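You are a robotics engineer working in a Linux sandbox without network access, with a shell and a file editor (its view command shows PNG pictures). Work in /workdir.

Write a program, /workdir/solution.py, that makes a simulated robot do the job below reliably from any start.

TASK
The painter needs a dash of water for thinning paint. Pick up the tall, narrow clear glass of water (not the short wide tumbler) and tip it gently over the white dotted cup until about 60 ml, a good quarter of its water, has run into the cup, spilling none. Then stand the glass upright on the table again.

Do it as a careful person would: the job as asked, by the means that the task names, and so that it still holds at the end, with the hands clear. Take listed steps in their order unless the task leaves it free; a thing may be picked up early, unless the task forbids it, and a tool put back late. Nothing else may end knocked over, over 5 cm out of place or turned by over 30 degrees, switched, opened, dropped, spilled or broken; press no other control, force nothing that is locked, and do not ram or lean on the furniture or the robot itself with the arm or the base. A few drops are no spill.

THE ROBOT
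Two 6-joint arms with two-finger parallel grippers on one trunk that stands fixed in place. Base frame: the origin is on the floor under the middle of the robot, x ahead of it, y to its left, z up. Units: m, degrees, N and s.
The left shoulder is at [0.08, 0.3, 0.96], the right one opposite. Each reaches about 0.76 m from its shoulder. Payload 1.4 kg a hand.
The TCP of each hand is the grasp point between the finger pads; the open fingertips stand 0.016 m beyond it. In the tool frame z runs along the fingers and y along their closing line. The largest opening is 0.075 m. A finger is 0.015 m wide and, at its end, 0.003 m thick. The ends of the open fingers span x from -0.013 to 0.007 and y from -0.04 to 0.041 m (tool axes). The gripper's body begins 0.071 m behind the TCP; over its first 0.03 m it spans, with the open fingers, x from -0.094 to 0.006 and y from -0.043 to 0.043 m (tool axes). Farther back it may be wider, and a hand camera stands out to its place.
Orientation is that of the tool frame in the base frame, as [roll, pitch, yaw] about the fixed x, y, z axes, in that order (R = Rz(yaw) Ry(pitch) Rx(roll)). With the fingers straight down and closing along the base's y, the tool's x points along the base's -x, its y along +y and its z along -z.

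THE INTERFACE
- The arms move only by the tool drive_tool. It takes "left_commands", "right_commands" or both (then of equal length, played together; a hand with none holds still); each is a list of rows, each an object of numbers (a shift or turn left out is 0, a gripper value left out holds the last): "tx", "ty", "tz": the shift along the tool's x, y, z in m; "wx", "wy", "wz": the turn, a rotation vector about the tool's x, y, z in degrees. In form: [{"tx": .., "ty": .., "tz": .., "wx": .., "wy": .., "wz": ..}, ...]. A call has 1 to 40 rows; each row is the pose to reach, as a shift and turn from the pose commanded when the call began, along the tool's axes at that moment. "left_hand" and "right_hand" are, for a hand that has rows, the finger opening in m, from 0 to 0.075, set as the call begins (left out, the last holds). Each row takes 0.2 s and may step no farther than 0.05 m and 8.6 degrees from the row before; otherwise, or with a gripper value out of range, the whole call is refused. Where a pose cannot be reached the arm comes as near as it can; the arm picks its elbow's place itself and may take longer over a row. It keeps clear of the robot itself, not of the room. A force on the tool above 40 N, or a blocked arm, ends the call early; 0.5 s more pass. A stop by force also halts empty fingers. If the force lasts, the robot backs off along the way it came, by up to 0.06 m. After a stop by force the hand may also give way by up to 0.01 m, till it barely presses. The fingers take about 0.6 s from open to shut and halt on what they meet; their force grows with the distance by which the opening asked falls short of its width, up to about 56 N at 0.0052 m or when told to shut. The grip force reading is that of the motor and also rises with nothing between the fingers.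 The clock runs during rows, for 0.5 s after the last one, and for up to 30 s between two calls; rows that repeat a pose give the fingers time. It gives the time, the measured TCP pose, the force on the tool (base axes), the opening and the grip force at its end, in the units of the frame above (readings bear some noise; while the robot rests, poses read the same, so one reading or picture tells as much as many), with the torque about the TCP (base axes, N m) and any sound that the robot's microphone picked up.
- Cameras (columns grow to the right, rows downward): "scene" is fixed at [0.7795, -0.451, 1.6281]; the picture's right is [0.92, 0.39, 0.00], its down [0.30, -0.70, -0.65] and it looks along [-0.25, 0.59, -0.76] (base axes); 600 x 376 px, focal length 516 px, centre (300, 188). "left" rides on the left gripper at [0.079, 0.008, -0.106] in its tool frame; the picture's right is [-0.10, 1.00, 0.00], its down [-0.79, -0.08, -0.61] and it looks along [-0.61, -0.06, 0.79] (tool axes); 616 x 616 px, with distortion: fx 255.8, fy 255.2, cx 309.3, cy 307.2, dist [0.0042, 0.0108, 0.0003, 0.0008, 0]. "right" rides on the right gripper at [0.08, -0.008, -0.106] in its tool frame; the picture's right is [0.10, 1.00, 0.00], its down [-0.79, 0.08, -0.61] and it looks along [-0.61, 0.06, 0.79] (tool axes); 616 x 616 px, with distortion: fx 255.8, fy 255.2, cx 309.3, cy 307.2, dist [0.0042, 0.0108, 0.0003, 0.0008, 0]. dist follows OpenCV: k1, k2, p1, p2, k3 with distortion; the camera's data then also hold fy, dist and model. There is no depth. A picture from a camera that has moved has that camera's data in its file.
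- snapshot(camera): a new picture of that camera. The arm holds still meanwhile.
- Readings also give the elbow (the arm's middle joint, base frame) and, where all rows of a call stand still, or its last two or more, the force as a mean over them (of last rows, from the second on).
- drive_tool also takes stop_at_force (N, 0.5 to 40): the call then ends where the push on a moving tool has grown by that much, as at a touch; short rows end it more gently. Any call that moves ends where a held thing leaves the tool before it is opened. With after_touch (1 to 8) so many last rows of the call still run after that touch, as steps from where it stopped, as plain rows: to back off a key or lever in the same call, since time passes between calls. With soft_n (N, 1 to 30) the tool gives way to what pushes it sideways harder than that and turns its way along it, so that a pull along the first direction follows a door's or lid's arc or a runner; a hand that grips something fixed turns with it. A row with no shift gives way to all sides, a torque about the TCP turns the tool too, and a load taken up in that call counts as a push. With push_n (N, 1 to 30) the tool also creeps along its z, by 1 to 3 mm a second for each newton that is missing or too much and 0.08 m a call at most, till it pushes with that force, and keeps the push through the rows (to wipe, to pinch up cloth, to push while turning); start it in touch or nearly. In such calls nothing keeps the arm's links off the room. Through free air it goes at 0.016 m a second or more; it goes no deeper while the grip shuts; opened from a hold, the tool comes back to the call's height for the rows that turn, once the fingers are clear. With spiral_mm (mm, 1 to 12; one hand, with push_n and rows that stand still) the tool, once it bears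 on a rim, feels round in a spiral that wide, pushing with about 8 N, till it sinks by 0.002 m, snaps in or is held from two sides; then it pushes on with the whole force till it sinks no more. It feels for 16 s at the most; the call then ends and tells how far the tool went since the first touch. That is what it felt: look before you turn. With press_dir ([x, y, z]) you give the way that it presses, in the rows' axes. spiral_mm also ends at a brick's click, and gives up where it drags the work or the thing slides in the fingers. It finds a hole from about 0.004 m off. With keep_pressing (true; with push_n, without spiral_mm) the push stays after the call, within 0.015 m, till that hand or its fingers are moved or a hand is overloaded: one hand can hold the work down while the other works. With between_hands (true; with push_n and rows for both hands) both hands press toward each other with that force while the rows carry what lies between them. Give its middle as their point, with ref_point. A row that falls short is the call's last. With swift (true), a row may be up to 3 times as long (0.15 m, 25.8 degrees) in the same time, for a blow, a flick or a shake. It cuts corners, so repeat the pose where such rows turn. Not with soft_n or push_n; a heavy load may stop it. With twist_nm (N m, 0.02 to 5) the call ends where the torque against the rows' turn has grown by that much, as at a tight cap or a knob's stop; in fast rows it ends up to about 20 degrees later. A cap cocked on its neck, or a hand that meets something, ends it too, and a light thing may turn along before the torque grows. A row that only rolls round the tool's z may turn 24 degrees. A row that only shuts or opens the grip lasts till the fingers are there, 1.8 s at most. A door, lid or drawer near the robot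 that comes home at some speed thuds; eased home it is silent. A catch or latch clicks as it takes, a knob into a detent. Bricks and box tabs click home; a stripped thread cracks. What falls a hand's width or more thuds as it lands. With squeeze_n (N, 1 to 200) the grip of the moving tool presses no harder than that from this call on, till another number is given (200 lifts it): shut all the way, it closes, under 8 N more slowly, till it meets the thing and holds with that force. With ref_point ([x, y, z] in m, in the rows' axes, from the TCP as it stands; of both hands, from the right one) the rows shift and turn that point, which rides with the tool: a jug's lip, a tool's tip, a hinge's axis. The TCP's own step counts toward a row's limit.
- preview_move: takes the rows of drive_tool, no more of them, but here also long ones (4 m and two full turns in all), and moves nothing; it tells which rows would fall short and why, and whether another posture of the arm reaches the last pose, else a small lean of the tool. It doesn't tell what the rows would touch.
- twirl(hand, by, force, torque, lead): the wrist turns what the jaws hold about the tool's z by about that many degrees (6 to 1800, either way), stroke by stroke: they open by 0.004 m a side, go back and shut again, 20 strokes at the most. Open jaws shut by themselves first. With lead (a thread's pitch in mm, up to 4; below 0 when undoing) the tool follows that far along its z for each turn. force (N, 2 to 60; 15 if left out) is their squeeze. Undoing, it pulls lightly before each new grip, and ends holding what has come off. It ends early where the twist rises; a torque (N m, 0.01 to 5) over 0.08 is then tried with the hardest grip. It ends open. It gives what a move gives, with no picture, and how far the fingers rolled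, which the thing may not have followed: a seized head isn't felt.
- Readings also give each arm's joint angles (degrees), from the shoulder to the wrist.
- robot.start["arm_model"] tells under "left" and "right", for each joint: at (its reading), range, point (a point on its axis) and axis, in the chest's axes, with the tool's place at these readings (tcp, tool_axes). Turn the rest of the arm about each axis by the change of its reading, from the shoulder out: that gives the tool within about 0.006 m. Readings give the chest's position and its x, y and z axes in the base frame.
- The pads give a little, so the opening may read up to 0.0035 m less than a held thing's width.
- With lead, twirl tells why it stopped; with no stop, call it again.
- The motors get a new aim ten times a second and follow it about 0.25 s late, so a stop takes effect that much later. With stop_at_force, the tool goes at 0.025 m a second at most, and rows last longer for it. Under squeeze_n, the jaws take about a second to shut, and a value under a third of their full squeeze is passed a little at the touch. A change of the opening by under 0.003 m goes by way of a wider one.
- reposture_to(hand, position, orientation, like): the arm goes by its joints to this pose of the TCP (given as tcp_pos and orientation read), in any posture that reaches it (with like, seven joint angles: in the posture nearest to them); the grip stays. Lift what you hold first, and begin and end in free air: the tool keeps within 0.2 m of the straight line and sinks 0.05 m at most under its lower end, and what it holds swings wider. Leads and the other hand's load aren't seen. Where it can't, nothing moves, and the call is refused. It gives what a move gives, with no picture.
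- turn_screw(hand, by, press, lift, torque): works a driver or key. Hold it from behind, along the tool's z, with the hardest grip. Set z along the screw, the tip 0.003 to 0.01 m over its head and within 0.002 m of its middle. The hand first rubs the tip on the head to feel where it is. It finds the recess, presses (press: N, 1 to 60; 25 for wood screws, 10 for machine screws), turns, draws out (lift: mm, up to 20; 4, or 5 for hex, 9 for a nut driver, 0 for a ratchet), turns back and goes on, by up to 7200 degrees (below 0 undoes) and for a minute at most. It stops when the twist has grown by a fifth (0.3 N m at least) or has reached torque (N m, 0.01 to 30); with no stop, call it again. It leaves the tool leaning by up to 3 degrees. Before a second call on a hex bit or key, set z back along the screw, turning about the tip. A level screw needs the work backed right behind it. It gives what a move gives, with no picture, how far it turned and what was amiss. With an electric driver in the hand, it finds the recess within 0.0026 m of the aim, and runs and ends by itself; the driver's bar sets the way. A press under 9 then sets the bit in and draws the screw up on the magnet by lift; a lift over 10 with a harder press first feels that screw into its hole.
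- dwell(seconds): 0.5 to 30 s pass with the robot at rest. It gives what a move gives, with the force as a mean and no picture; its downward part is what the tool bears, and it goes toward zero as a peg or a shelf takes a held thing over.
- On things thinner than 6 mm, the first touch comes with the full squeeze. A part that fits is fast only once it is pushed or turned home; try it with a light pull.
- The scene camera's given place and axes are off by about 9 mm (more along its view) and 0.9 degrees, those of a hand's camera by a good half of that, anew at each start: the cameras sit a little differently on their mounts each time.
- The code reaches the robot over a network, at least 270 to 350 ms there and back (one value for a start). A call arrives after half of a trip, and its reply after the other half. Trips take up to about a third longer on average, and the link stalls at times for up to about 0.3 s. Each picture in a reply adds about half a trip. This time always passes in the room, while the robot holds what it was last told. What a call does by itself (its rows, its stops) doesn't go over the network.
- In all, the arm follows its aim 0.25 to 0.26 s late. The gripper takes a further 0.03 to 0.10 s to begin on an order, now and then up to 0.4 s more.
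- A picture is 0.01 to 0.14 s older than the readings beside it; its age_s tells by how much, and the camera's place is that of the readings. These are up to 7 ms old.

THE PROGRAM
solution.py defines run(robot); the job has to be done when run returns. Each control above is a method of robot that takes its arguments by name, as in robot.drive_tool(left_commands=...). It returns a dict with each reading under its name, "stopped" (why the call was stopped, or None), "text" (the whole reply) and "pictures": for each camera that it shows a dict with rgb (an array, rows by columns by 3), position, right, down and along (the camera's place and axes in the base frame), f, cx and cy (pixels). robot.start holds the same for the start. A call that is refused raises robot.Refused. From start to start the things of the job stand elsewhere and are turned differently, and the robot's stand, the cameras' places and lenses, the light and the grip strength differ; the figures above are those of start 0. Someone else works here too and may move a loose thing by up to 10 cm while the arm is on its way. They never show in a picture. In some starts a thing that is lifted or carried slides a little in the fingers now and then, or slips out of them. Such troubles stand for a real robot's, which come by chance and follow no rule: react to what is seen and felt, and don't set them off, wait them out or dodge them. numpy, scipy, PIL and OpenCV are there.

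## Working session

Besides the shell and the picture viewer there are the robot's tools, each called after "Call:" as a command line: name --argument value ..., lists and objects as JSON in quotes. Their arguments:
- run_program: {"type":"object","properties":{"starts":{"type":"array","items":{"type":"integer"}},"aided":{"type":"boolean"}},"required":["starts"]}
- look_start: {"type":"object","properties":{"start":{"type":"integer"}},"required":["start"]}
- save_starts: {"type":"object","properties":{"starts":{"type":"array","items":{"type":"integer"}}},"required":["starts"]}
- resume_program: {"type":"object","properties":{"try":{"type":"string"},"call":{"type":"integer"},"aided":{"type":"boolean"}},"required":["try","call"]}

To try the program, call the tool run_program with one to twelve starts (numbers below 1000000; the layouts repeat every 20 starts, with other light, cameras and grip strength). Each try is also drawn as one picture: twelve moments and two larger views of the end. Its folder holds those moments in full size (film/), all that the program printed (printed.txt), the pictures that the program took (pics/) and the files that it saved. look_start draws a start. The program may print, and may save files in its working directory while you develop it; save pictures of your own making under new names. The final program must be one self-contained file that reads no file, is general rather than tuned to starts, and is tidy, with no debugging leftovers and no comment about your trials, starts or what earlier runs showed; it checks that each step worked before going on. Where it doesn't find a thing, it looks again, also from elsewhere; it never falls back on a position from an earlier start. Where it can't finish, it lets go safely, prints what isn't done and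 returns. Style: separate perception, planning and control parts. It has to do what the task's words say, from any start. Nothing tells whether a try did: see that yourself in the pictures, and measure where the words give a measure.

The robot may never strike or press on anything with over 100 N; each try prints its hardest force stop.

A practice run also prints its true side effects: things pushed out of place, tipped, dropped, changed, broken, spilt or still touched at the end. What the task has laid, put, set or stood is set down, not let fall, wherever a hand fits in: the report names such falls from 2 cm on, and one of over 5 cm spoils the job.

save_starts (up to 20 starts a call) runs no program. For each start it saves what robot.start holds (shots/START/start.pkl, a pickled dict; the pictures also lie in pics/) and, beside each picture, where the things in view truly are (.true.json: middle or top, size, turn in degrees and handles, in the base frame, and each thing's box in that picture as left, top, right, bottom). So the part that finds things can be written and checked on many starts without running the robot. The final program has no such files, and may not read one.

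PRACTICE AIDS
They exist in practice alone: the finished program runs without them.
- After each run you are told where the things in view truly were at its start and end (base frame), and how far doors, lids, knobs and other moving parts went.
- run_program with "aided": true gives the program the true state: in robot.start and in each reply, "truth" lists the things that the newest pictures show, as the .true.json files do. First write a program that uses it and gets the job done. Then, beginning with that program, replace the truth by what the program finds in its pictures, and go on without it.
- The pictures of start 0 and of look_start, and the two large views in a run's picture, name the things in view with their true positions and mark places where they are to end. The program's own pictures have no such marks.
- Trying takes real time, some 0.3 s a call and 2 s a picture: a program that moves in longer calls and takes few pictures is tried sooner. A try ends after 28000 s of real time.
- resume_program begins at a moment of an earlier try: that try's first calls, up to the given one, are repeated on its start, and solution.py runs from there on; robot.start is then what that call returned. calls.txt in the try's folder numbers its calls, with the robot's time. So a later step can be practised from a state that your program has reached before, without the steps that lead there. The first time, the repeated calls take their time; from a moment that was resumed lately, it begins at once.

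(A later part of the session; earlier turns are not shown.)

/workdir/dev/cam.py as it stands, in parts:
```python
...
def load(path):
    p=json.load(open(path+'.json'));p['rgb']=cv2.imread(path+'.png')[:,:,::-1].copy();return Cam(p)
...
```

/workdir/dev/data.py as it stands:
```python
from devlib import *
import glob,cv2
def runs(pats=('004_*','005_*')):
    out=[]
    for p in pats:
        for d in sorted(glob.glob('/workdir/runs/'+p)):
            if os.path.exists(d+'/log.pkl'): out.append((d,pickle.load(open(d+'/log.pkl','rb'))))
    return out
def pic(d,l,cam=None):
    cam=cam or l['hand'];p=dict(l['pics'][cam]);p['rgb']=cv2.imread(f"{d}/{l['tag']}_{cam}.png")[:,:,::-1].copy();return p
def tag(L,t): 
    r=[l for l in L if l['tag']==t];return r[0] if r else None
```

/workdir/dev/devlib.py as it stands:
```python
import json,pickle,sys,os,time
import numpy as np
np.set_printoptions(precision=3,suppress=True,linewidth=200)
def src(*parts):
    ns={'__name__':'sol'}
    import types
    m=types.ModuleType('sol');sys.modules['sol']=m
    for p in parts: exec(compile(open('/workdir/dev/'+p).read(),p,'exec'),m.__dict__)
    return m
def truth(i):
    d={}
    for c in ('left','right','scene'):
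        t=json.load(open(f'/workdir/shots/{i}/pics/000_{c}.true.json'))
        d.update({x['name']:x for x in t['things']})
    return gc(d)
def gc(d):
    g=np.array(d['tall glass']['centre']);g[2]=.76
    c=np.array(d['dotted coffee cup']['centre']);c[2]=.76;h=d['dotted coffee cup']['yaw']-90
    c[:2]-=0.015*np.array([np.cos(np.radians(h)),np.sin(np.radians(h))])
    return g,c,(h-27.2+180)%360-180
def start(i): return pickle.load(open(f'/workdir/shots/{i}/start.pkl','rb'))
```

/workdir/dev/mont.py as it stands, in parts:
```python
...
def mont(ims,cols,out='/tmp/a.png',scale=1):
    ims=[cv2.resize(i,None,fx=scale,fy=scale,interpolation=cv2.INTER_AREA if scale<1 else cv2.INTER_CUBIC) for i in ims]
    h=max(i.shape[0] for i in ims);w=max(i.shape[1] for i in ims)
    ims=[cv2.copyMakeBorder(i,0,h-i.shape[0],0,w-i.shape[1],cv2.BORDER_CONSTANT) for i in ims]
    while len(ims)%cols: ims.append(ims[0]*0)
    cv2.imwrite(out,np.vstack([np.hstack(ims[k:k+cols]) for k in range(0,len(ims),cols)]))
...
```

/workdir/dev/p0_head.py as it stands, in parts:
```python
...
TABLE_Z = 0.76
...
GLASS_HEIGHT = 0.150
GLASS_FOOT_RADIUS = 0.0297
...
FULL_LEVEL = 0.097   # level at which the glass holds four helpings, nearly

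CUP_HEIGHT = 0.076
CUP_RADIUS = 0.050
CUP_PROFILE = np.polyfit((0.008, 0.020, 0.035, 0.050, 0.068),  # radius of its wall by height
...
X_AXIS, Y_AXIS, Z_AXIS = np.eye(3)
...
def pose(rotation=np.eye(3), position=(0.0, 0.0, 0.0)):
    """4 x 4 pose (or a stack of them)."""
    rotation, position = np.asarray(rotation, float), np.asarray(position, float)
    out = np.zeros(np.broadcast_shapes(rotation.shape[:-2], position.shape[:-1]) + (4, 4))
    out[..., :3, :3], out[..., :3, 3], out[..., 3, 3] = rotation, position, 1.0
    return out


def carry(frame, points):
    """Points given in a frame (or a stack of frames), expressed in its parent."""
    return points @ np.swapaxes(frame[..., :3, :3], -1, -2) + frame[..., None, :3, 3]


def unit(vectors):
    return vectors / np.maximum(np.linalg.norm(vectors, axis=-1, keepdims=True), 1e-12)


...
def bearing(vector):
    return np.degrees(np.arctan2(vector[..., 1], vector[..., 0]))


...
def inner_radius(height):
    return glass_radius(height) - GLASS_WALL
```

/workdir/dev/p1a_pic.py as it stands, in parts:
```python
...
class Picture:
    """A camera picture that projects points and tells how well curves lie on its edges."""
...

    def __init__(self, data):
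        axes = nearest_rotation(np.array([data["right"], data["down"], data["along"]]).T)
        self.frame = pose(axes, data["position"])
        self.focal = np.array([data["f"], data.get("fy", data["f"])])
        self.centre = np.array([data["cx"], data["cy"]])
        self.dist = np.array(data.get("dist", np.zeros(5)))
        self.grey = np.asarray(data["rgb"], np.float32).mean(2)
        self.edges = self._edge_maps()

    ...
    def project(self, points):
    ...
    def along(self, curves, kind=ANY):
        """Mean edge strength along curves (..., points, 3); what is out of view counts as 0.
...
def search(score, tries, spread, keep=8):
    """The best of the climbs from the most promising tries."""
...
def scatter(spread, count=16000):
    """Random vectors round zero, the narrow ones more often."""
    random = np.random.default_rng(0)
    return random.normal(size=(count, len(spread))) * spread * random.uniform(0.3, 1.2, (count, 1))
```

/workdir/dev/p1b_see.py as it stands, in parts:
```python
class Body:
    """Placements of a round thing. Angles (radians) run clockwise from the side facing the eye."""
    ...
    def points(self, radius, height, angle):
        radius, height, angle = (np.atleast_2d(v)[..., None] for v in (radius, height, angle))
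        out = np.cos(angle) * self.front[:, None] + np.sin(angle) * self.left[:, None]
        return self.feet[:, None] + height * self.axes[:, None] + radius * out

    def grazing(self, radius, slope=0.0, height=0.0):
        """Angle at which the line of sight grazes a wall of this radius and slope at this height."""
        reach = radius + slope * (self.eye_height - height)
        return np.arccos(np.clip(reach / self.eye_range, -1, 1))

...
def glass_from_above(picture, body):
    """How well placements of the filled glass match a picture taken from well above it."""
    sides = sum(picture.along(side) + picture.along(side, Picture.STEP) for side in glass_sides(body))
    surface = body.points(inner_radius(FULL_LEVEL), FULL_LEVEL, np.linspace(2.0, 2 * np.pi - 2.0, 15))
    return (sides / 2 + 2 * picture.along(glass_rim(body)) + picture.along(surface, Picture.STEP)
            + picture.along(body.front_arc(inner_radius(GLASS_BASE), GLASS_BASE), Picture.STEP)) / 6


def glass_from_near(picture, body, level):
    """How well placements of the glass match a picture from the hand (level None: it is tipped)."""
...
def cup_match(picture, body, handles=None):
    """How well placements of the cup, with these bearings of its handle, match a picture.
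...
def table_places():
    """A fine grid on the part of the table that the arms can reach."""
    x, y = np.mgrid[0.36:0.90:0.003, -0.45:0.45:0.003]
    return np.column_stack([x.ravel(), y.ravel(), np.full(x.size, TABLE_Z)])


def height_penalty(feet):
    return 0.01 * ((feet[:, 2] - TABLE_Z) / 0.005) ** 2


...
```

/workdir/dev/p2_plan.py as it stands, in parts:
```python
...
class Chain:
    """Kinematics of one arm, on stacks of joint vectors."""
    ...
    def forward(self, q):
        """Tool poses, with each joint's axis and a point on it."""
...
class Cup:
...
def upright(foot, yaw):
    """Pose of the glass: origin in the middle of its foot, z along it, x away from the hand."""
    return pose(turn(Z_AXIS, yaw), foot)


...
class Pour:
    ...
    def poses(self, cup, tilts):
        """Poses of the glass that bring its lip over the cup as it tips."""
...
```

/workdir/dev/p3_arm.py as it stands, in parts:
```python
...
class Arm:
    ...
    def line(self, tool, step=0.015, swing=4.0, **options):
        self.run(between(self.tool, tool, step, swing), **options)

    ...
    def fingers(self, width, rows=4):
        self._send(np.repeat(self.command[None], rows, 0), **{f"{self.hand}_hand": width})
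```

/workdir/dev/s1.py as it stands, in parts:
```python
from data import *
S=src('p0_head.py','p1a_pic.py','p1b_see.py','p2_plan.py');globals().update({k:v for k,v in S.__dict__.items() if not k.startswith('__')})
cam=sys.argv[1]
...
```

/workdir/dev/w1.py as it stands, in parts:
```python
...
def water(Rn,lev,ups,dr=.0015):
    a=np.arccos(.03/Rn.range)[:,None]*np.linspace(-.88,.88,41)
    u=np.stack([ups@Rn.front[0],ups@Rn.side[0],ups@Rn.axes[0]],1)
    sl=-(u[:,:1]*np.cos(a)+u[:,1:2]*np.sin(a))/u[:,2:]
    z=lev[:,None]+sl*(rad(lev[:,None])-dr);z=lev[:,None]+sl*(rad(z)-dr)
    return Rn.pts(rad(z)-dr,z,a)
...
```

View /tmp/a.png

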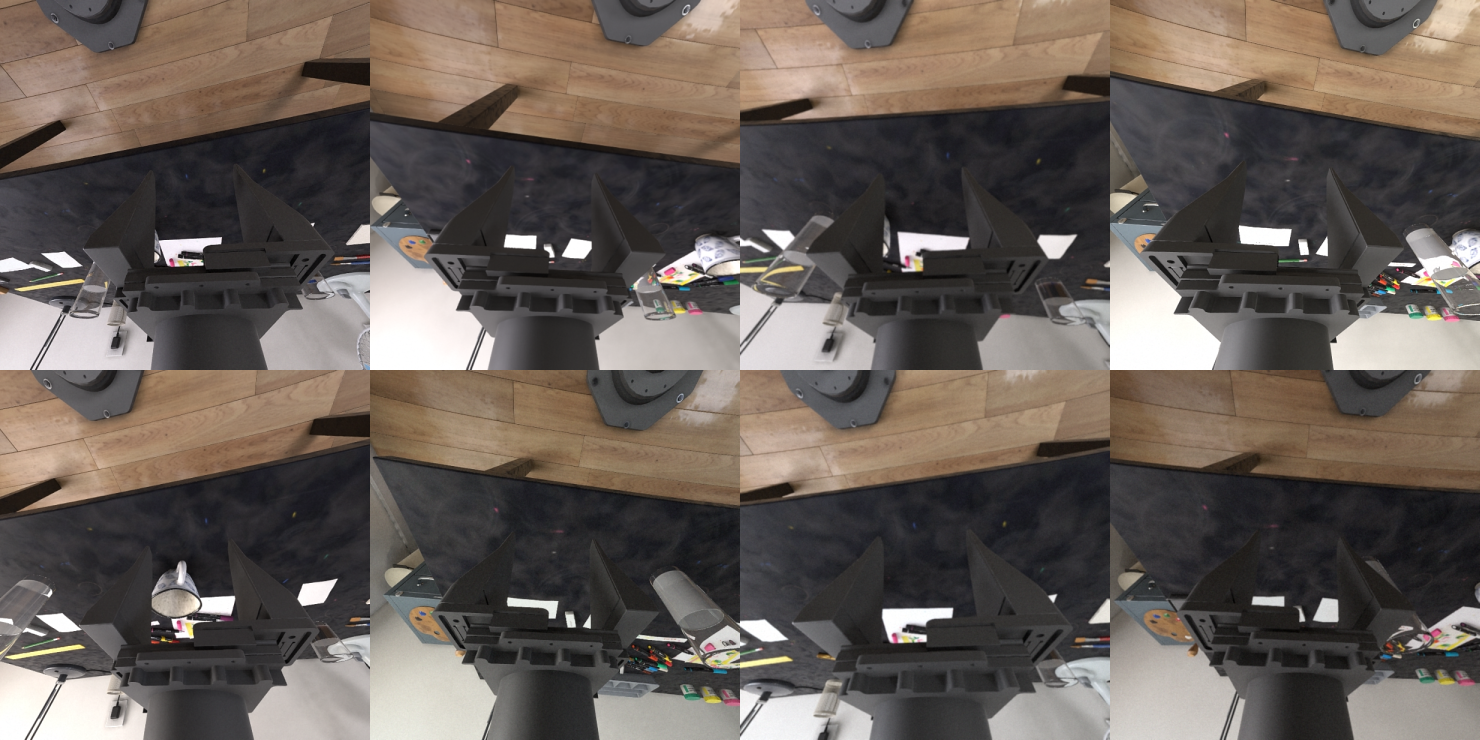

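```bash
cd /workdir/dev; python - <<'E'
s=open('p1b_see.py').read()
a=s.index('def height_penalty')
s=s[:a]+'''def standing(picture, tries):
    """Bodies for rows of x, y, z and two leans, with what each costs for being unlikely."""
    axes = np.column_stack([tries[:, 3:5], np.ones(len(tries))])
    oddness = np.column_stack([(tries[:, 2] - TABLE_Z) / 0.35, tries[:, 3:5]]) / picture.doubt
    feet = tries[:, :3] + GLASS_HEIGHT / 2 * (Z_AXIS - unit(axes))
    return Body(feet, axes, picture.position), 0.01 * (oddness ** 2).sum(1)


def find_glass(picture):
    """The foot of the tall glass anywhere on the table, or None."""
    def score(tries):
        body, cost = standing(picture, tries)
        return glass_from_above(picture, body) - cost

    spread = np.r_[0.004, 0.004, np.array([0.15, 0.5, 0.5]) * picture.doubt]
    best, value = search(score, table_places(), spread)
    return (np.r_[best[:2], TABLE_Z] if value > 0.33 else None), value


def find_cup(picture):
    """The cup anywhere on the table, or None."""
    def score(tries):
        body, cost = standing(picture, tries)
        return cup_match(picture, body, tries[:, 5] if tries.shape[1] > 5 else None) - cost

    spread = np.r_[0.004, 0.004, np.array([0.15, 0.5, 0.5]) * picture.doubt]
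    place, _ = search(score, table_places(), spread)
    tries = np.array([(*place, handle) for handle in np.arange(0.0, 360, 5)])
    best, value = search(score, tries, np.r_[spread / 2, 12.0])
    return (Cup(np.r_[best[:2], TABLE_Z], best[5]) if value > 0.31 else None), value


def refit(score, expected, pivot, spread):
    """The pose near an expected one that scores best, and its score.

    It shifts along and turns about the expected pose's axes, at the pivot, by about the spread.
    """
    hinge = pose(expected[:3, :3], pivot)
    spread = np.array(spread, float)

    def placed(tries):
        moves = pose(Rotation.from_rotvec(tries[:, 3:], degrees=True).as_matrix(), tries[:, :3])
        return hinge @ moves @ np.linalg.inv(hinge) @ expected

    def likely(tries):
        return score(placed(tries)) - 0.004 * ((tries / np.maximum(spread, 1e-9)) ** 2).sum(1)

    best, _ = search(likely, scatter(spread), np.minimum(spread / 2, (0.003,) * 3 + (0.8,) * 3))
    found = placed(best[None])
    return found[0], score(found)[0]


def fit_glass(picture, expected, pivot, spread, level):
    """The glass's pose near an expected one, and the score of the match."""
    def score(poses):
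        return glass_from_near(picture, Body(poses[:, :3, 3], poses[:, :3, 2], picture.position), level)

    found, value = refit(score, expected, pivot, spread)
    side = unit(np.cross(found[:3, 2], expected[:3, 0]))
    return pose(np.column_stack([np.cross(side, found[:3, 2]), side, found[:3, 2]]), found[:3, 3]), value


def fit_cup(picture, cup):
    """The cup near where it is expected, seen from the hand, or None."""
    def score(poses):
        body = Body(poses[:, :3, 3], poses[:, :3, 2], picture.position)
        return cup_match(picture, body, bearing(poses[:, :3, 0]))

    found, value = refit(score, upright(cup.foot, cup.handle), cup.foot + CUP_HEIGHT * Z_AXIS,
                         (0.009, 0.009, 0.005, 0.7, 0.7, 4.0))
    rim = carry(found, CUP_HEIGHT * Z_AXIS[None])[0]
    return Cup(rim - CUP_HEIGHT * Z_AXIS, bearing(found[:3, 0])), value


def water_level(picture, glass, lowest, highest):
    """Height of the water above the foot of a glass that is about upright, and the match's score."""
    body = Body(glass[None, :3, 3], glass[:3, 2], picture.position)
    angle = body.grazing(GLASS_FOOT_RADIUS) * np.linspace(-0.88, 0.88, 41)
    rise = -np.array([body.front[0, 2], body.left[0, 2]]) / glass[2, 2]

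    def score(tries):
        slope = rise + tries[:, 1:]
        radius = inner_radius(tries[:, :1])
        heights = tries[:, :1] + radius * (slope[:, :1] * np.cos(angle) + slope[:, 1:] * np.sin(angle))
        return (picture.along(body.points(radius, heights, angle))
                - 0.01 * ((tries[:, 1:] / 0.012) ** 2).sum(1))

    tries = np.array([(level, 0.0, 0.0) for level in np.arange(lowest, highest, 0.0003)])
    best, value = search(score, tries, (0.001, 0.01, 0.01), keep=5)
    return best[0], value


# Outline of the open finger on the +y side, in the tool frame.
FINGER = np.array([(0.0035, 0.0583, -0.0405), (0.0035, 0.0452, -0.0081), (0.0035, 0.0404, 0.0187),
                   (0.0004, 0.0375, 0.0177), (-0.0158, 0.0375, 0.0067), (-0.0403, 0.0375, -0.031)])


def mount_error(picture, tool):
    """How far the hand's camera sits from its given place (tool frame), told by the open fingers."""
    outline = np.vstack([np.linspace(a, b, 12, endpoint=False) for a, b in zip(FINGER, FINGER[1:])])

    def score(errors):
        return sum(picture.along(carry(tool, finger - errors[:, None]), Picture.STEP)
                   for finger in (outline, outline[::-1] * (1, -1, 1))) / 2

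    return search(score, scatter((0.005,) * 3, 6000), (0.0015,) * 3, keep=4)


'''
s=s.replace("np.column_stack([x.ravel(), y.ravel(), np.full(x.size, TABLE_Z)])","np.column_stack([x.ravel(), y.ravel(), np.tile((TABLE_Z, 0.0, 0.0), (x.size, 1))])")
s=s.replace('"""A fine grid on the part of the table that the arms can reach."""','"""A fine grid on the part of the table that the arms can reach (x, y, z and no lean)."""')
open('p1b_see.py','w').write(s)
s=open('p1a_pic.py').read()
s=s.replace("def __init__(self, data):\n","def __init__(self, data, doubt=0.015):\n        self.doubt = doubt  # by how much (radians) the camera may be turned from its given axes\n")
open('p1a_pic.py','w').write(s)
E
cat > s2.py <<'E'
from data import *
S=src('p0_head.py','p1a_pic.py','p1b_see.py','p2_plan.py');globals().update({k:v for k,v in S.__dict__.items() if not k.startswith('__')})
r=lambda v:','.join(map(str,(np.asarray(v)*1000).round().astype(int)))
for d,L in runs()[int(sys.argv[1])::2]:
    t0=time.time();ch=Chain(start(int(d[-2:])%20),L[0]['hand']);g,c,h=gc(L[0]['truth']);yaw=L[0]['plan'][0]
    ms=[mount_error(Picture(pic(d,tag(L,t))),tag(L,t)['tool']) for t in('far','pre','near')]
    print('==',d[-2:],'mount',[(r(m[0]),round(float(m[1]),2)) for m in ms]);err=ms[0][0];off=np.zeros(6);s='';lev=FULL_LEVEL
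    def see(l):
        P=Picture(pic(d,l));M=np.linalg.inv(l['tool'])@P.frame;M[:3,3]+=err;T=ch.forward((l['q']+off)[None])[0][0];P.frame=T@M;return P,T
    G=upright(g,yaw);seen=[]
    for t in('pre','near','at'):
        l=tag(L,t);P,T=see(l);G,v=fit_glass(P,G,P.position,(.012,0,.008,3,3,3),lev);X=np.linalg.inv(T)@G;seen.append((l['q'],X))
        lv=water_level(P,pose(np.eye(3),G[:3,3]) if 0 else G,.085,.11)
        def res(dl): return np.r_[dl/[.5,.5,.7,2.5,2,2.5],np.concatenate([np.degrees((ch.forward((q+dl)[None])[0][0]@X)[:2,2])/.5 for q,X in seen])]
        off=least_squares(res,off).x;G=ch.forward((l['q']+off)[None])[0][0]@X
        s+=f" {t} {v:.2f} {r(G[:3,3]-g)} L{lv[0]*1000:.1f}|"
    cup=Cup(c+G[:3,3]-g,h)
    for l in L:
        t=l['tag']
        if t not in('grip','lift','t0','t30','t44','t55','b0','back'):continue
        P,T=see(l);up=t in('grip','lift','t0')
        G,v=fit_glass(P,T@X,T[:3,3],(.004,.004 if t=='grip' else .0015,.006,2 if t in('grip','lift') else 1,2,0),lev if up else None)
        if v<.38:
            G2,v2=fit_glass(P,T@X@pose(position=(0,0,-.025)),T[:3,3],(.006,.0015,.025,1,6,0),lev if up else None);s+=f' WIDE({v:.2f})';G,v=G2,v2
        X=np.linalg.inv(T)@G;Xi=np.linalg.inv(X)
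        s+=f" {t} {v:.2f} {r(Xi[:3,3])} {np.degrees(np.arcsin(-Xi[2,2])):.1f},{np.degrees(np.arcsin(Xi[2,1])):.1f}"
        if t in('lift','t0','b0','back'): lv=water_level(P,G,.05,.105);s+=f" L{lv[0]*1000:.1f}({lv[1]:.2f})"
        if t in('t0','t30','t44','t55'):
            C,v=fit_cup(P,cup);s+=f" C {v:.2f} {r(C.foot-cup.foot)}"
            tt=l['truth'].get('tall glass')
            if tt: s+=f" e {r(C.foot-carry(G,np.array([[0,0,.075]]))[0]-(c-tt['centre']))}"
        s+='|'
    print(s,round(time.time()-t0))
E
(python s2.py 0 > /tmp/o1 & python s2.py 1 > /tmp/o2; wait); cat /tmp/o1 /tmp/o2
```

```text
== 20 mount [('-7,7,0', 0.76), ('-7,7,-1', 0.8), ('-7,7,-1', 0.79)]
 pre 0.54 7,-4,-1 L90.2| near 0.55 7,-3,0 L87.6| at 0.54 5,1,3 L97.0| grip 0.55 0,0,90 14.6,-1.4| lift 0.53 0,0,90 14.7,-0.3 L97.3(0.51)| t0 0.52 0,1,91 14.9,-0.5 L95.5(0.63) C 0.24 -3,9,2 e -5,7,-1| t30 0.48 0,-1,91 14.8,-0.3 C 0.52 4,7,3 e 4,7,-1| t44 0.45 0,0,90 14.4,-0.4 C 0.61 3,5,2 e 4,5,-2| t55 0.43 0,-1,90 14.8,-0.5 C 0.66 2,5,1 e 3,5,-2| b0 0.51 0,0,90 14.9,-0.3 L70.4(0.46)| back 0.53 -1,0,90 14.7,-0.3 L72.2(0.28)| 31
== 25 mount [('2,-2,2', 0.77), ('3,-2,2', 0.77), ('3,-2,2', 0.76)]
 pre 0.53 9,0,3 L97.5| near 0.53 7,-3,4 L97.2| at 0.53 7,-4,4 L96.5| grip 0.53 -4,0,84 19.0,1.7| lift 0.54 -4,0,85 19.5,0.7 L96.8(0.61)| t0 0.54 -3,0,85 19.8,1.0 L96.5(0.54) C 0.25 0,2,2 e 0,1,-1| t30 0.50 -5,0,85 20.5,0.3 C 0.28 7,6,1 e 3,2,-1| t44 0.43 -6,0,86 19.9,0.8 C 0.40 7,5,0 e 1,2,-1| t55 0.40 -4,1,85 20.8,0.1 C 0.54 8,5,-1 e 3,1,-1| b0 0.54 -3,0,85 19.7,0.6 L81.6(0.50)| back 0.54 -2,0,86 19.3,0.4 L80.4(0.56)| 33
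== 24 mount [('2,2,1', 0.8), ('2,2,1', 0.81), ('3,2,1', 0.81)]
 pre 0.53 -3,-4,4 L96.9| near 0.54 -3,-3,5 L97.1| at 0.53 -2,-3,4 L96.3| grip 0.52 1,-1,75 21.9,0.6| lift 0.56 2,-1,76 22.4,0.2 L96.3(0.63)| t0 0.55 2,-1,76 22.5,0.6 L96.6(0.53) C 0.25 4,1,0 e 2,-5,-1| t30 0.47 2,0,76 22.2,0.7 C 0.25 7,5,1 e 4,0,-1| t44 0.44 3,-2,77 22.1,0.3 C 0.41 7,8,0 e 5,2,-1| t55 0.42 3,-1,76 22.6,0.1 C 0.53 6,8,-2 e 5,1,-2| b0 0.54 2,-1,77 22.8,0.6 L79.4(0.47)| back 0.56 3,-1,76 22.6,0.1 L78.3(0.58)| 31
== 29 mount [('-5,-1,7', 0.76), ('-5,-2,7', 0.76), ('-5,-2,8', 0.76)]
 pre 0.53 10,0,-3 L91.9| near 0.54 12,-2,-3 L97.3| at 0.54 13,-1,-1 L94.8| grip 0.56 -4,0,92 17.8,-0.6| lift 0.55 -3,0,92 18.0,-0.5 L97.0(0.52)| t0 0.52 -4,0,92 18.3,-0.5 L96.8(0.53) C 0.29 0,4,4 e -1,2,-1| t30 0.52 -4,0,92 17.8,-0.6 C 0.41 -1,1,5 e -2,-1,0| t44 0.51 -3,0,91 17.8,-0.7 C 0.47 0,8,2 e 1,5,-2| t55 0.48 -3,0,91 18.0,-0.5 C 0.54 -1,5,2 e 0,2,-1| b0 0.53 -3,0,92 18.0,-0.6 L71.9(0.29)| back 0.54 -3,0,92 18.1,-0.6 L73.6(0.35)| 34
== 35 mount [('2,-5,-3', 0.72), ('2,-6,-2', 0.77), ('2,-5,-2', 0.76)]
 pre 0.48 -2,2,-4 L89.6| near 0.49 0,0,-5 L96.1| at 0.51 0,-2,-2 L96.2| grip 0.54 1,0,78 20.6,-0.7| WIDE(0.23) lift 0.34 11,0,135 16.7,0.3 L98.4(0.54)| WIDE(0.36) t0 0.36 10,0,134 16.6,0.5 L97.1(0.67) C 0.22 -1,8,2 e 1,4,0| WIDE(0.32) t30 0.32 11,0,135 13.8,0.1 C 0.41 2,2,3 e 1,3,0| WIDE(0.32) t44 0.32 9,0,133 13.0,0.2 C 0.55 1,7,2 e 1,2,-1| WIDE(0.31) t55 0.31 9,-1,133 14.0,-0.3 C 0.46 1,6,2 e 0,1,-1| WIDE(0.30) b0 0.30 11,1,135 13.4,0.3 L80.2(0.45)| WIDE(0.33) back 0.33 10,0,135 13.1,0.3 L75.7(0.39)| 40
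== 22 mount [('-1,1,-2', 0.59), ('-1,1,-2', 0.62), ('-1,1,-2', 0.69)]
 pre 0.52 17,4,1 L98.1| near 0.48 18,5,3 L97.2| at 0.53 23,0,5 L97.2| grip 0.55 -10,0,90 17.8,1.0| lift 0.52 -10,0,91 17.5,0.9 L97.2(0.61)| t0 0.50 -10,-1,90 17.2,1.6 L97.1(0.57) C 0.45 2,9,-5 e 6,2,-2| t30 0.56 -10,0,89 17.4,0.9 C 0.57 -2,7,-4 e 2,0,-2| t44 0.51 -9,0,89 16.8,1.1 C 0.61 -3,7,-4 e 2,0,-2| t55 0.49 -10,0,89 17.0,0.6 C 0.61 -2,7,-5 e 2,-1,-2| b0 0.50 -12,-1,91 17.7,-0.3 L88.2(0.49)| back 0.53 -12,0,90 17.6,-1.1 L87.6(0.60)| 31
== 21 mount [('6,-7,-6', 0.83), ('6,-7,-5', 0.82), ('6,-7,-5', 0.82)]
 pre 0.47 2,-2,3 L94.3| near 0.51 1,-1,2 L95.9| at 0.53 1,-1,3 L96.5| grip 0.55 2,1,84 16.0,-0.9| lift 0.52 3,1,85 15.4,-0.6 L94.9(0.52)| t0 0.48 2,1,84 16.7,-0.9 L95.8(0.61) C 0.33 3,-4,5 e 1,-3,1| t30 0.52 3,1,85 16.3,-0.5 C 0.41 4,10,1 e 4,11,-5| 20
== 26 mount [('5,-1,-3', 0.8), ('4,-1,-3', 0.77), ('5,0,-3', 0.77)]
 pre 0.44 -12,-1,0 L95.4| near 0.46 -11,-1,3 L97.1| at 0.50 -7,0,4 L96.7| grip 0.50 4,0,82 8.9,-1.2| 14
== 31 mount [('-6,0,1', 0.76), ('-6,0,1', 0.76), ('-6,0,1', 0.74)]
 pre 0.51 -6,9,2 L94.8| near 0.55 -6,8,4 L97.6| at 0.52 -5,10,4 L97.2| grip 0.55 -2,0,73 21.9,1.3| lift 0.53 -2,0,72 22.2,1.1 L96.3(0.58)| t0 0.55 -2,0,73 22.3,1.2 L94.6(0.61) C 0.39 11,9,-1 e 10,9,-4| t30 0.55 -1,0,71 22.2,1.1 C 0.66 4,5,1 e 4,5,-1| t44 0.50 -1,0,72 21.9,1.0 C 0.72 3,4,0 e 4,2,-1| t55 0.44 -1,0,71 21.7,1.0 C 0.50 2,3,0 e 3,1,-1| b0 0.54 -1,0,72 22.4,1.1 L85.0(0.56)| back 0.55 -2,0,73 22.0,1.0 L85.8(0.58)| 31
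== 38 mount [('2,-1,2', 0.62), ('1,-1,2', 0.59), ('1,-1,2', 0.61)]
 pre 0.53 -8,5,5 L96.1| near 0.54 -9,2,5 L97.1| at 0.50 -8,0,6 L95.3| grip 0.53 4,0,68 18.2,0.6| 13
```

```bash
cd /workdir/dev; cat > w2.py <<'E'
from data import *;from mont import *;from cam import draw
S=src('p0_head.py','p1a_pic.py','p1b_see.py','p2_plan.py');globals().update({k:v for k,v in S.__dict__.items() if not k.startswith('__')})
out=pickle.load(open('g2.pkl','rb'))
def edges(body,level,slope):
    R=inner_radius(level);angle=body.grazing(GLASS_FOOT_RADIUS)*np.linspace(-.85,.85,41)
    surf=lambda a:level+R*(slope[:,:1]*np.cos(a)+slope[:,1:]*np.sin(a))
    way=np.sqrt(body.eye_range**2+R**2-2*body.eye_range*R*np.cos(angle))
    bent=np.arcsin(body.eye_range*np.sin(angle)/way/1.33)
    far=surf(angle+np.pi-2*bent);z=far
    for _ in range(3):
        climb_=np.tan(np.arcsin(np.sin(np.arctan2(z-body.eye_height,way))/1.33));z=far-2*R*np.cos(bent)*climb_
    return body.points(R,surf(angle),angle),body.points(R,z,angle)
ims=[];prof={}
ls=np.arange(-.014,.014,.00025)
for d,L in runs():
    if d[-2:]=='35':continue
    up0=out[d,'at']['axis']
    for t in('pre','near','at','lift','t0','b0','back','away'):
        if (d,t) not in out:continue
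        o=out[d,t];P=Picture(pic(d,tag(L,t)));B=Body(o['foot'][None],o['axis'],P.position)
        up=o['axis'] if t in('pre','near','at','away') else up0
        sl=-np.array([[B.front[0]@up,B.left[0]@up]])
        l0=.097 if t not in('b0','back','away') else {'20':.0705,'22':.088,'25':.082,'24':.079,'29':.073,'31':.086}[d[-2:]]
        a,b=edges(B,(l0+ls)[:,None],sl)
        prof[d,t]=[P.along(a),P.along(a,1),P.along(b),P.along(b,1)]
        if t in('near','t0','b0','away') and d[-2:] in('20','22','29','31'):
            im=cv2.resize(P.rgb[:,:,::-1].astype(np.uint8) if 0 else pic(d,tag(L,t))['rgb'][:,:,::-1].copy(),None,fx=3,fy=3,interpolation=cv2.INTER_CUBIC)
            for c in(a,b):
                for p in P.project(c[56])[::4]: cv2.circle(im,tuple(((p+.5)*3-.5).round().astype(int).tolist()),1,(0,255,0),-1)
            u=(P.project(a[56,20])*3).astype(int);ims.append(im[u[1]-130:u[1]+60,u[0]-200:u[0]+200])
for tags in(('pre','near'),('at','lift','t0'),('b0','back'),('away',)):
    for k in range(4):
        im=np.full((190,400,3),255,np.uint8);pr=np.array([p[k] for (d,t),p in prof.items() if t in tags])
        for z in range(-10,11,5): cv2.line(im,((z+14)*14,0),((z+14)*14,300),(200,200,200))
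        for p in pr: cv2.polylines(im,[np.c_[np.arange(len(p))*3.5,95-110*p].astype(np.int32)],0,(255,180,120))
        p=pr.mean(0);cv2.polylines(im,[np.c_[np.arange(len(p))*3.5,95-110*p].astype(np.int32)],0,(0,0,255),2)
        cv2.putText(im,tags[0]+' '+['near any','near step','far any','far step'][k],(5,15),0,.5,(0,0,0));ims.append(im)
mont(ims,4)
E
python w2.py
```

```text
(no output)
```

View /tmp/a.png

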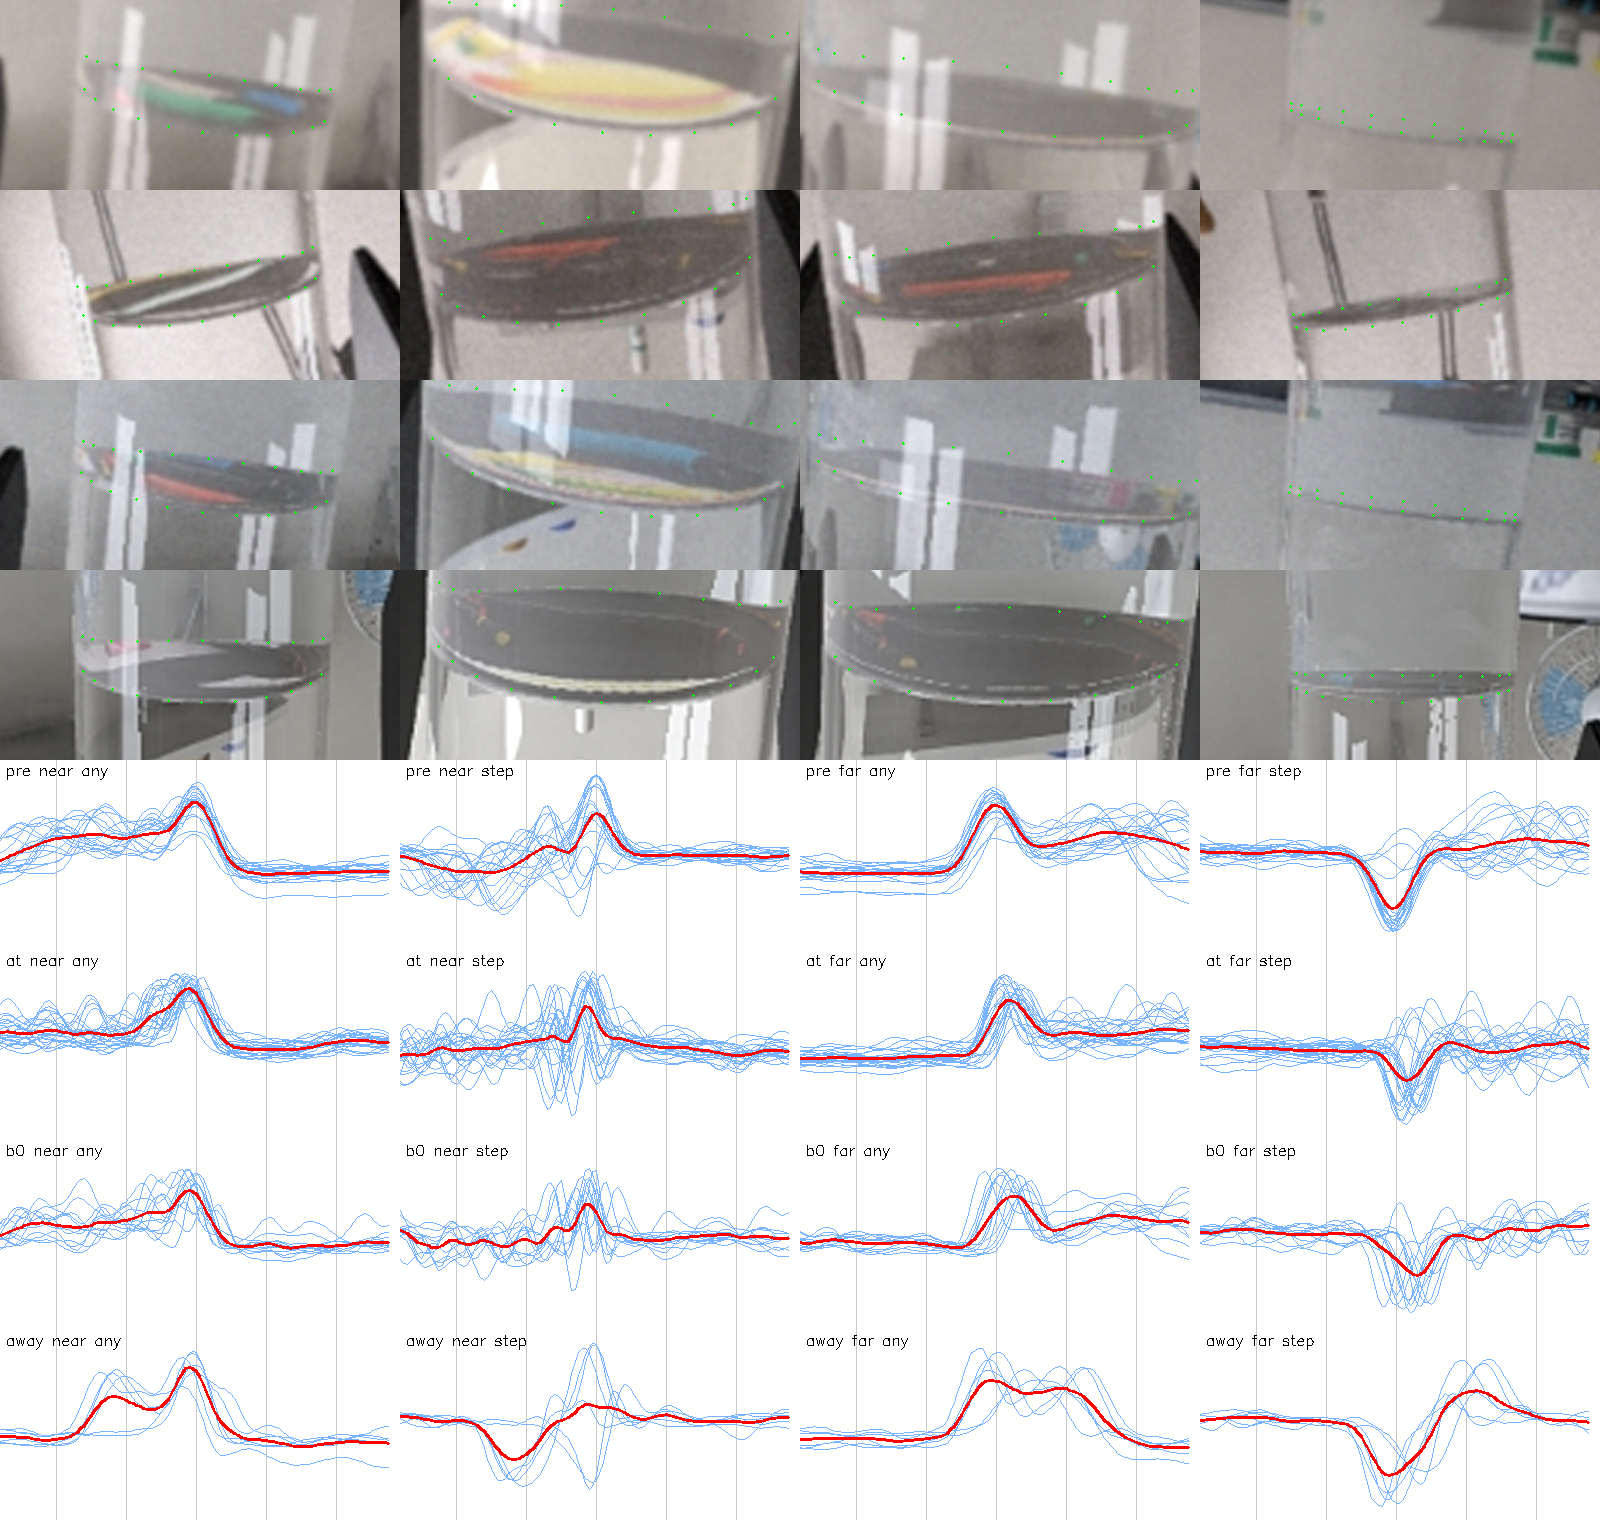

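```bash
cd /workdir/dev; python - <<'E'
s=open('p1b_see.py').read()
a=s.index('def water_level');b=s.index('# Outline of the open finger')
s=s[:a]+'''def surface_edges(body, levels, slopes):
    """The near edge of the water's surface, and its far edge as it appears through the water."""
    radius = inner_radius(levels)
    angle = body.grazing(GLASS_FOOT_RADIUS) * np.linspace(-0.85, 0.85, 41)

    def surface(at):
        return levels + radius * (slopes[:, :1] * np.cos(at) + slopes[:, 1:] * np.sin(at))

    way = np.hypot(body.eye_range - radius * np.cos(angle), radius * np.sin(angle))
    bent = np.arcsin(body.eye_range * np.sin(angle) / way / WATER_INDEX)
    far = seen = surface(angle + np.pi - 2 * bent)
    for _ in range(3):
        rising = np.arcsin(np.sin(np.arctan2(seen - body.eye_height, way)) / WATER_INDEX)
        seen = far - 2 * radius * np.cos(bent) * np.tan(rising)
    return body.points(radius, surface(angle), angle), body.points(radius, seen + 0.0006, angle)


def water_level(picture, glass):
    """Height of the water in a glass that is about upright and seen from below that height."""
    body = Body(glass[None, :3, 3], glass[:3, 2], picture.position)
    slope = -np.array([body.front[0, 2], body.left[0, 2]]) / glass[2, 2]
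    margin = 0.0035 * glass[:3, 2]

    def score(tries):
        near, far = surface_edges(body, tries[:, :1], slope + tries[:, 1:])
        return ((picture.along(near) + picture.along(far) - 0.4 * picture.along(far, Picture.STEP)
                 - 0.7 * (picture.along(near + margin) + picture.along(far - margin))) / 2.4
                - 0.01 * ((tries[:, 1:] / 0.012) ** 2).sum(1))

    tries = np.array([(level, 0.0, 0.0) for level in np.arange(0.055, 0.108, 0.0003)])
    best, value = search(score, tries, (0.001, 0.01, 0.01), keep=5)
    return best[0], value


'''+s[b:]
open('p1b_see.py','w').write(s)
s=open('p0_head.py').read()
s=s.replace("\nCUP_HEIGHT =","WATER_INDEX = 1.33\n\nCUP_HEIGHT =")
open('p0_head.py','w').write(s)
E
cat > w3.py <<'E'
from data import *
S=src('p0_head.py','p1a_pic.py','p1b_see.py','p2_plan.py');globals().update({k:v for k,v in S.__dict__.items() if not k.startswith('__')})
out=pickle.load(open('g2.pkl','rb'))
for d,L in runs():
    if d[-2:]=='35':continue
    s=d[-2:]
    for t in('pre','near','at','grip','lift','t0','b0','back','down','away'):
        if (d,t) not in out:continue
        o=out[d,t];P=Picture(pic(d,tag(L,t)));up=o['axis'] if t in('pre','near','at','away') else out[d,'at']['axis']
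        E=Rotation.align_vectors([Z_AXIS],[up])[0].as_matrix();P.frame=pose(E)@P.frame
        G=pose(Rotation.align_vectors([E@o['axis']],[Z_AXIS])[0].as_matrix(),E@o['foot']);l,v=water_level(P,G)
        s+=f" {t} {l*1000:.1f}({v:.2f})"
    print(s)
E
python w3.py
```

```text
20 pre 96.5(0.59) near 96.5(0.47) at 96.8(0.51) grip 97.4(0.51) lift 97.8(0.51) t0 97.3(0.56) b0 71.1(0.57) back 72.1(0.50) down 71.6(0.56) away 71.5(0.44)
22 pre 96.4(0.71) near 96.7(0.60) at 96.6(0.68) grip 96.6(0.70) lift 96.6(0.71) t0 97.4(0.55) b0 87.6(0.49) back 87.3(0.70) down 87.3(0.73) away 86.8(0.64)
25 pre 96.6(0.66) near 96.6(0.59) at 96.6(0.65) grip 96.0(0.66) lift 96.8(0.52) t0 96.7(0.55) b0 81.9(0.62) back 81.9(0.64) down 81.9(0.64) away 81.6(0.75)
21 pre 96.6(0.51) near 96.6(0.48) at 96.5(0.51) grip 95.7(0.45) lift 96.6(0.38) t0 95.9(0.39)
24 pre 96.6(0.64) near 96.3(0.59) at 96.4(0.61) grip 95.9(0.58) lift 96.1(0.58) t0 97.2(0.51) b0 79.1(0.60) back 78.4(0.64) down 78.4(0.68) away 78.2(0.73)
26 pre 97.0(0.39) near 97.3(0.38) at 97.0(0.33) grip 97.7(0.32)
29 pre 96.5(0.63) near 96.6(0.41) at 96.9(0.46) grip 97.2(0.49) lift 97.3(0.41) t0 96.9(0.56) b0 73.8(0.38) back 73.7(0.54) down 73.6(0.58) away 73.5(0.54)
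31 pre 96.4(0.63) near 97.0(0.49) at 97.1(0.45) grip 98.0(0.48) lift 97.4(0.50) t0 96.9(0.61) b0 84.9(0.57) back 84.9(0.47) down 85.5(0.54) away 84.3(0.67)
38 pre 96.6(0.65) near 96.4(0.58) at 96.3(0.60) grip 96.0(0.59)
```

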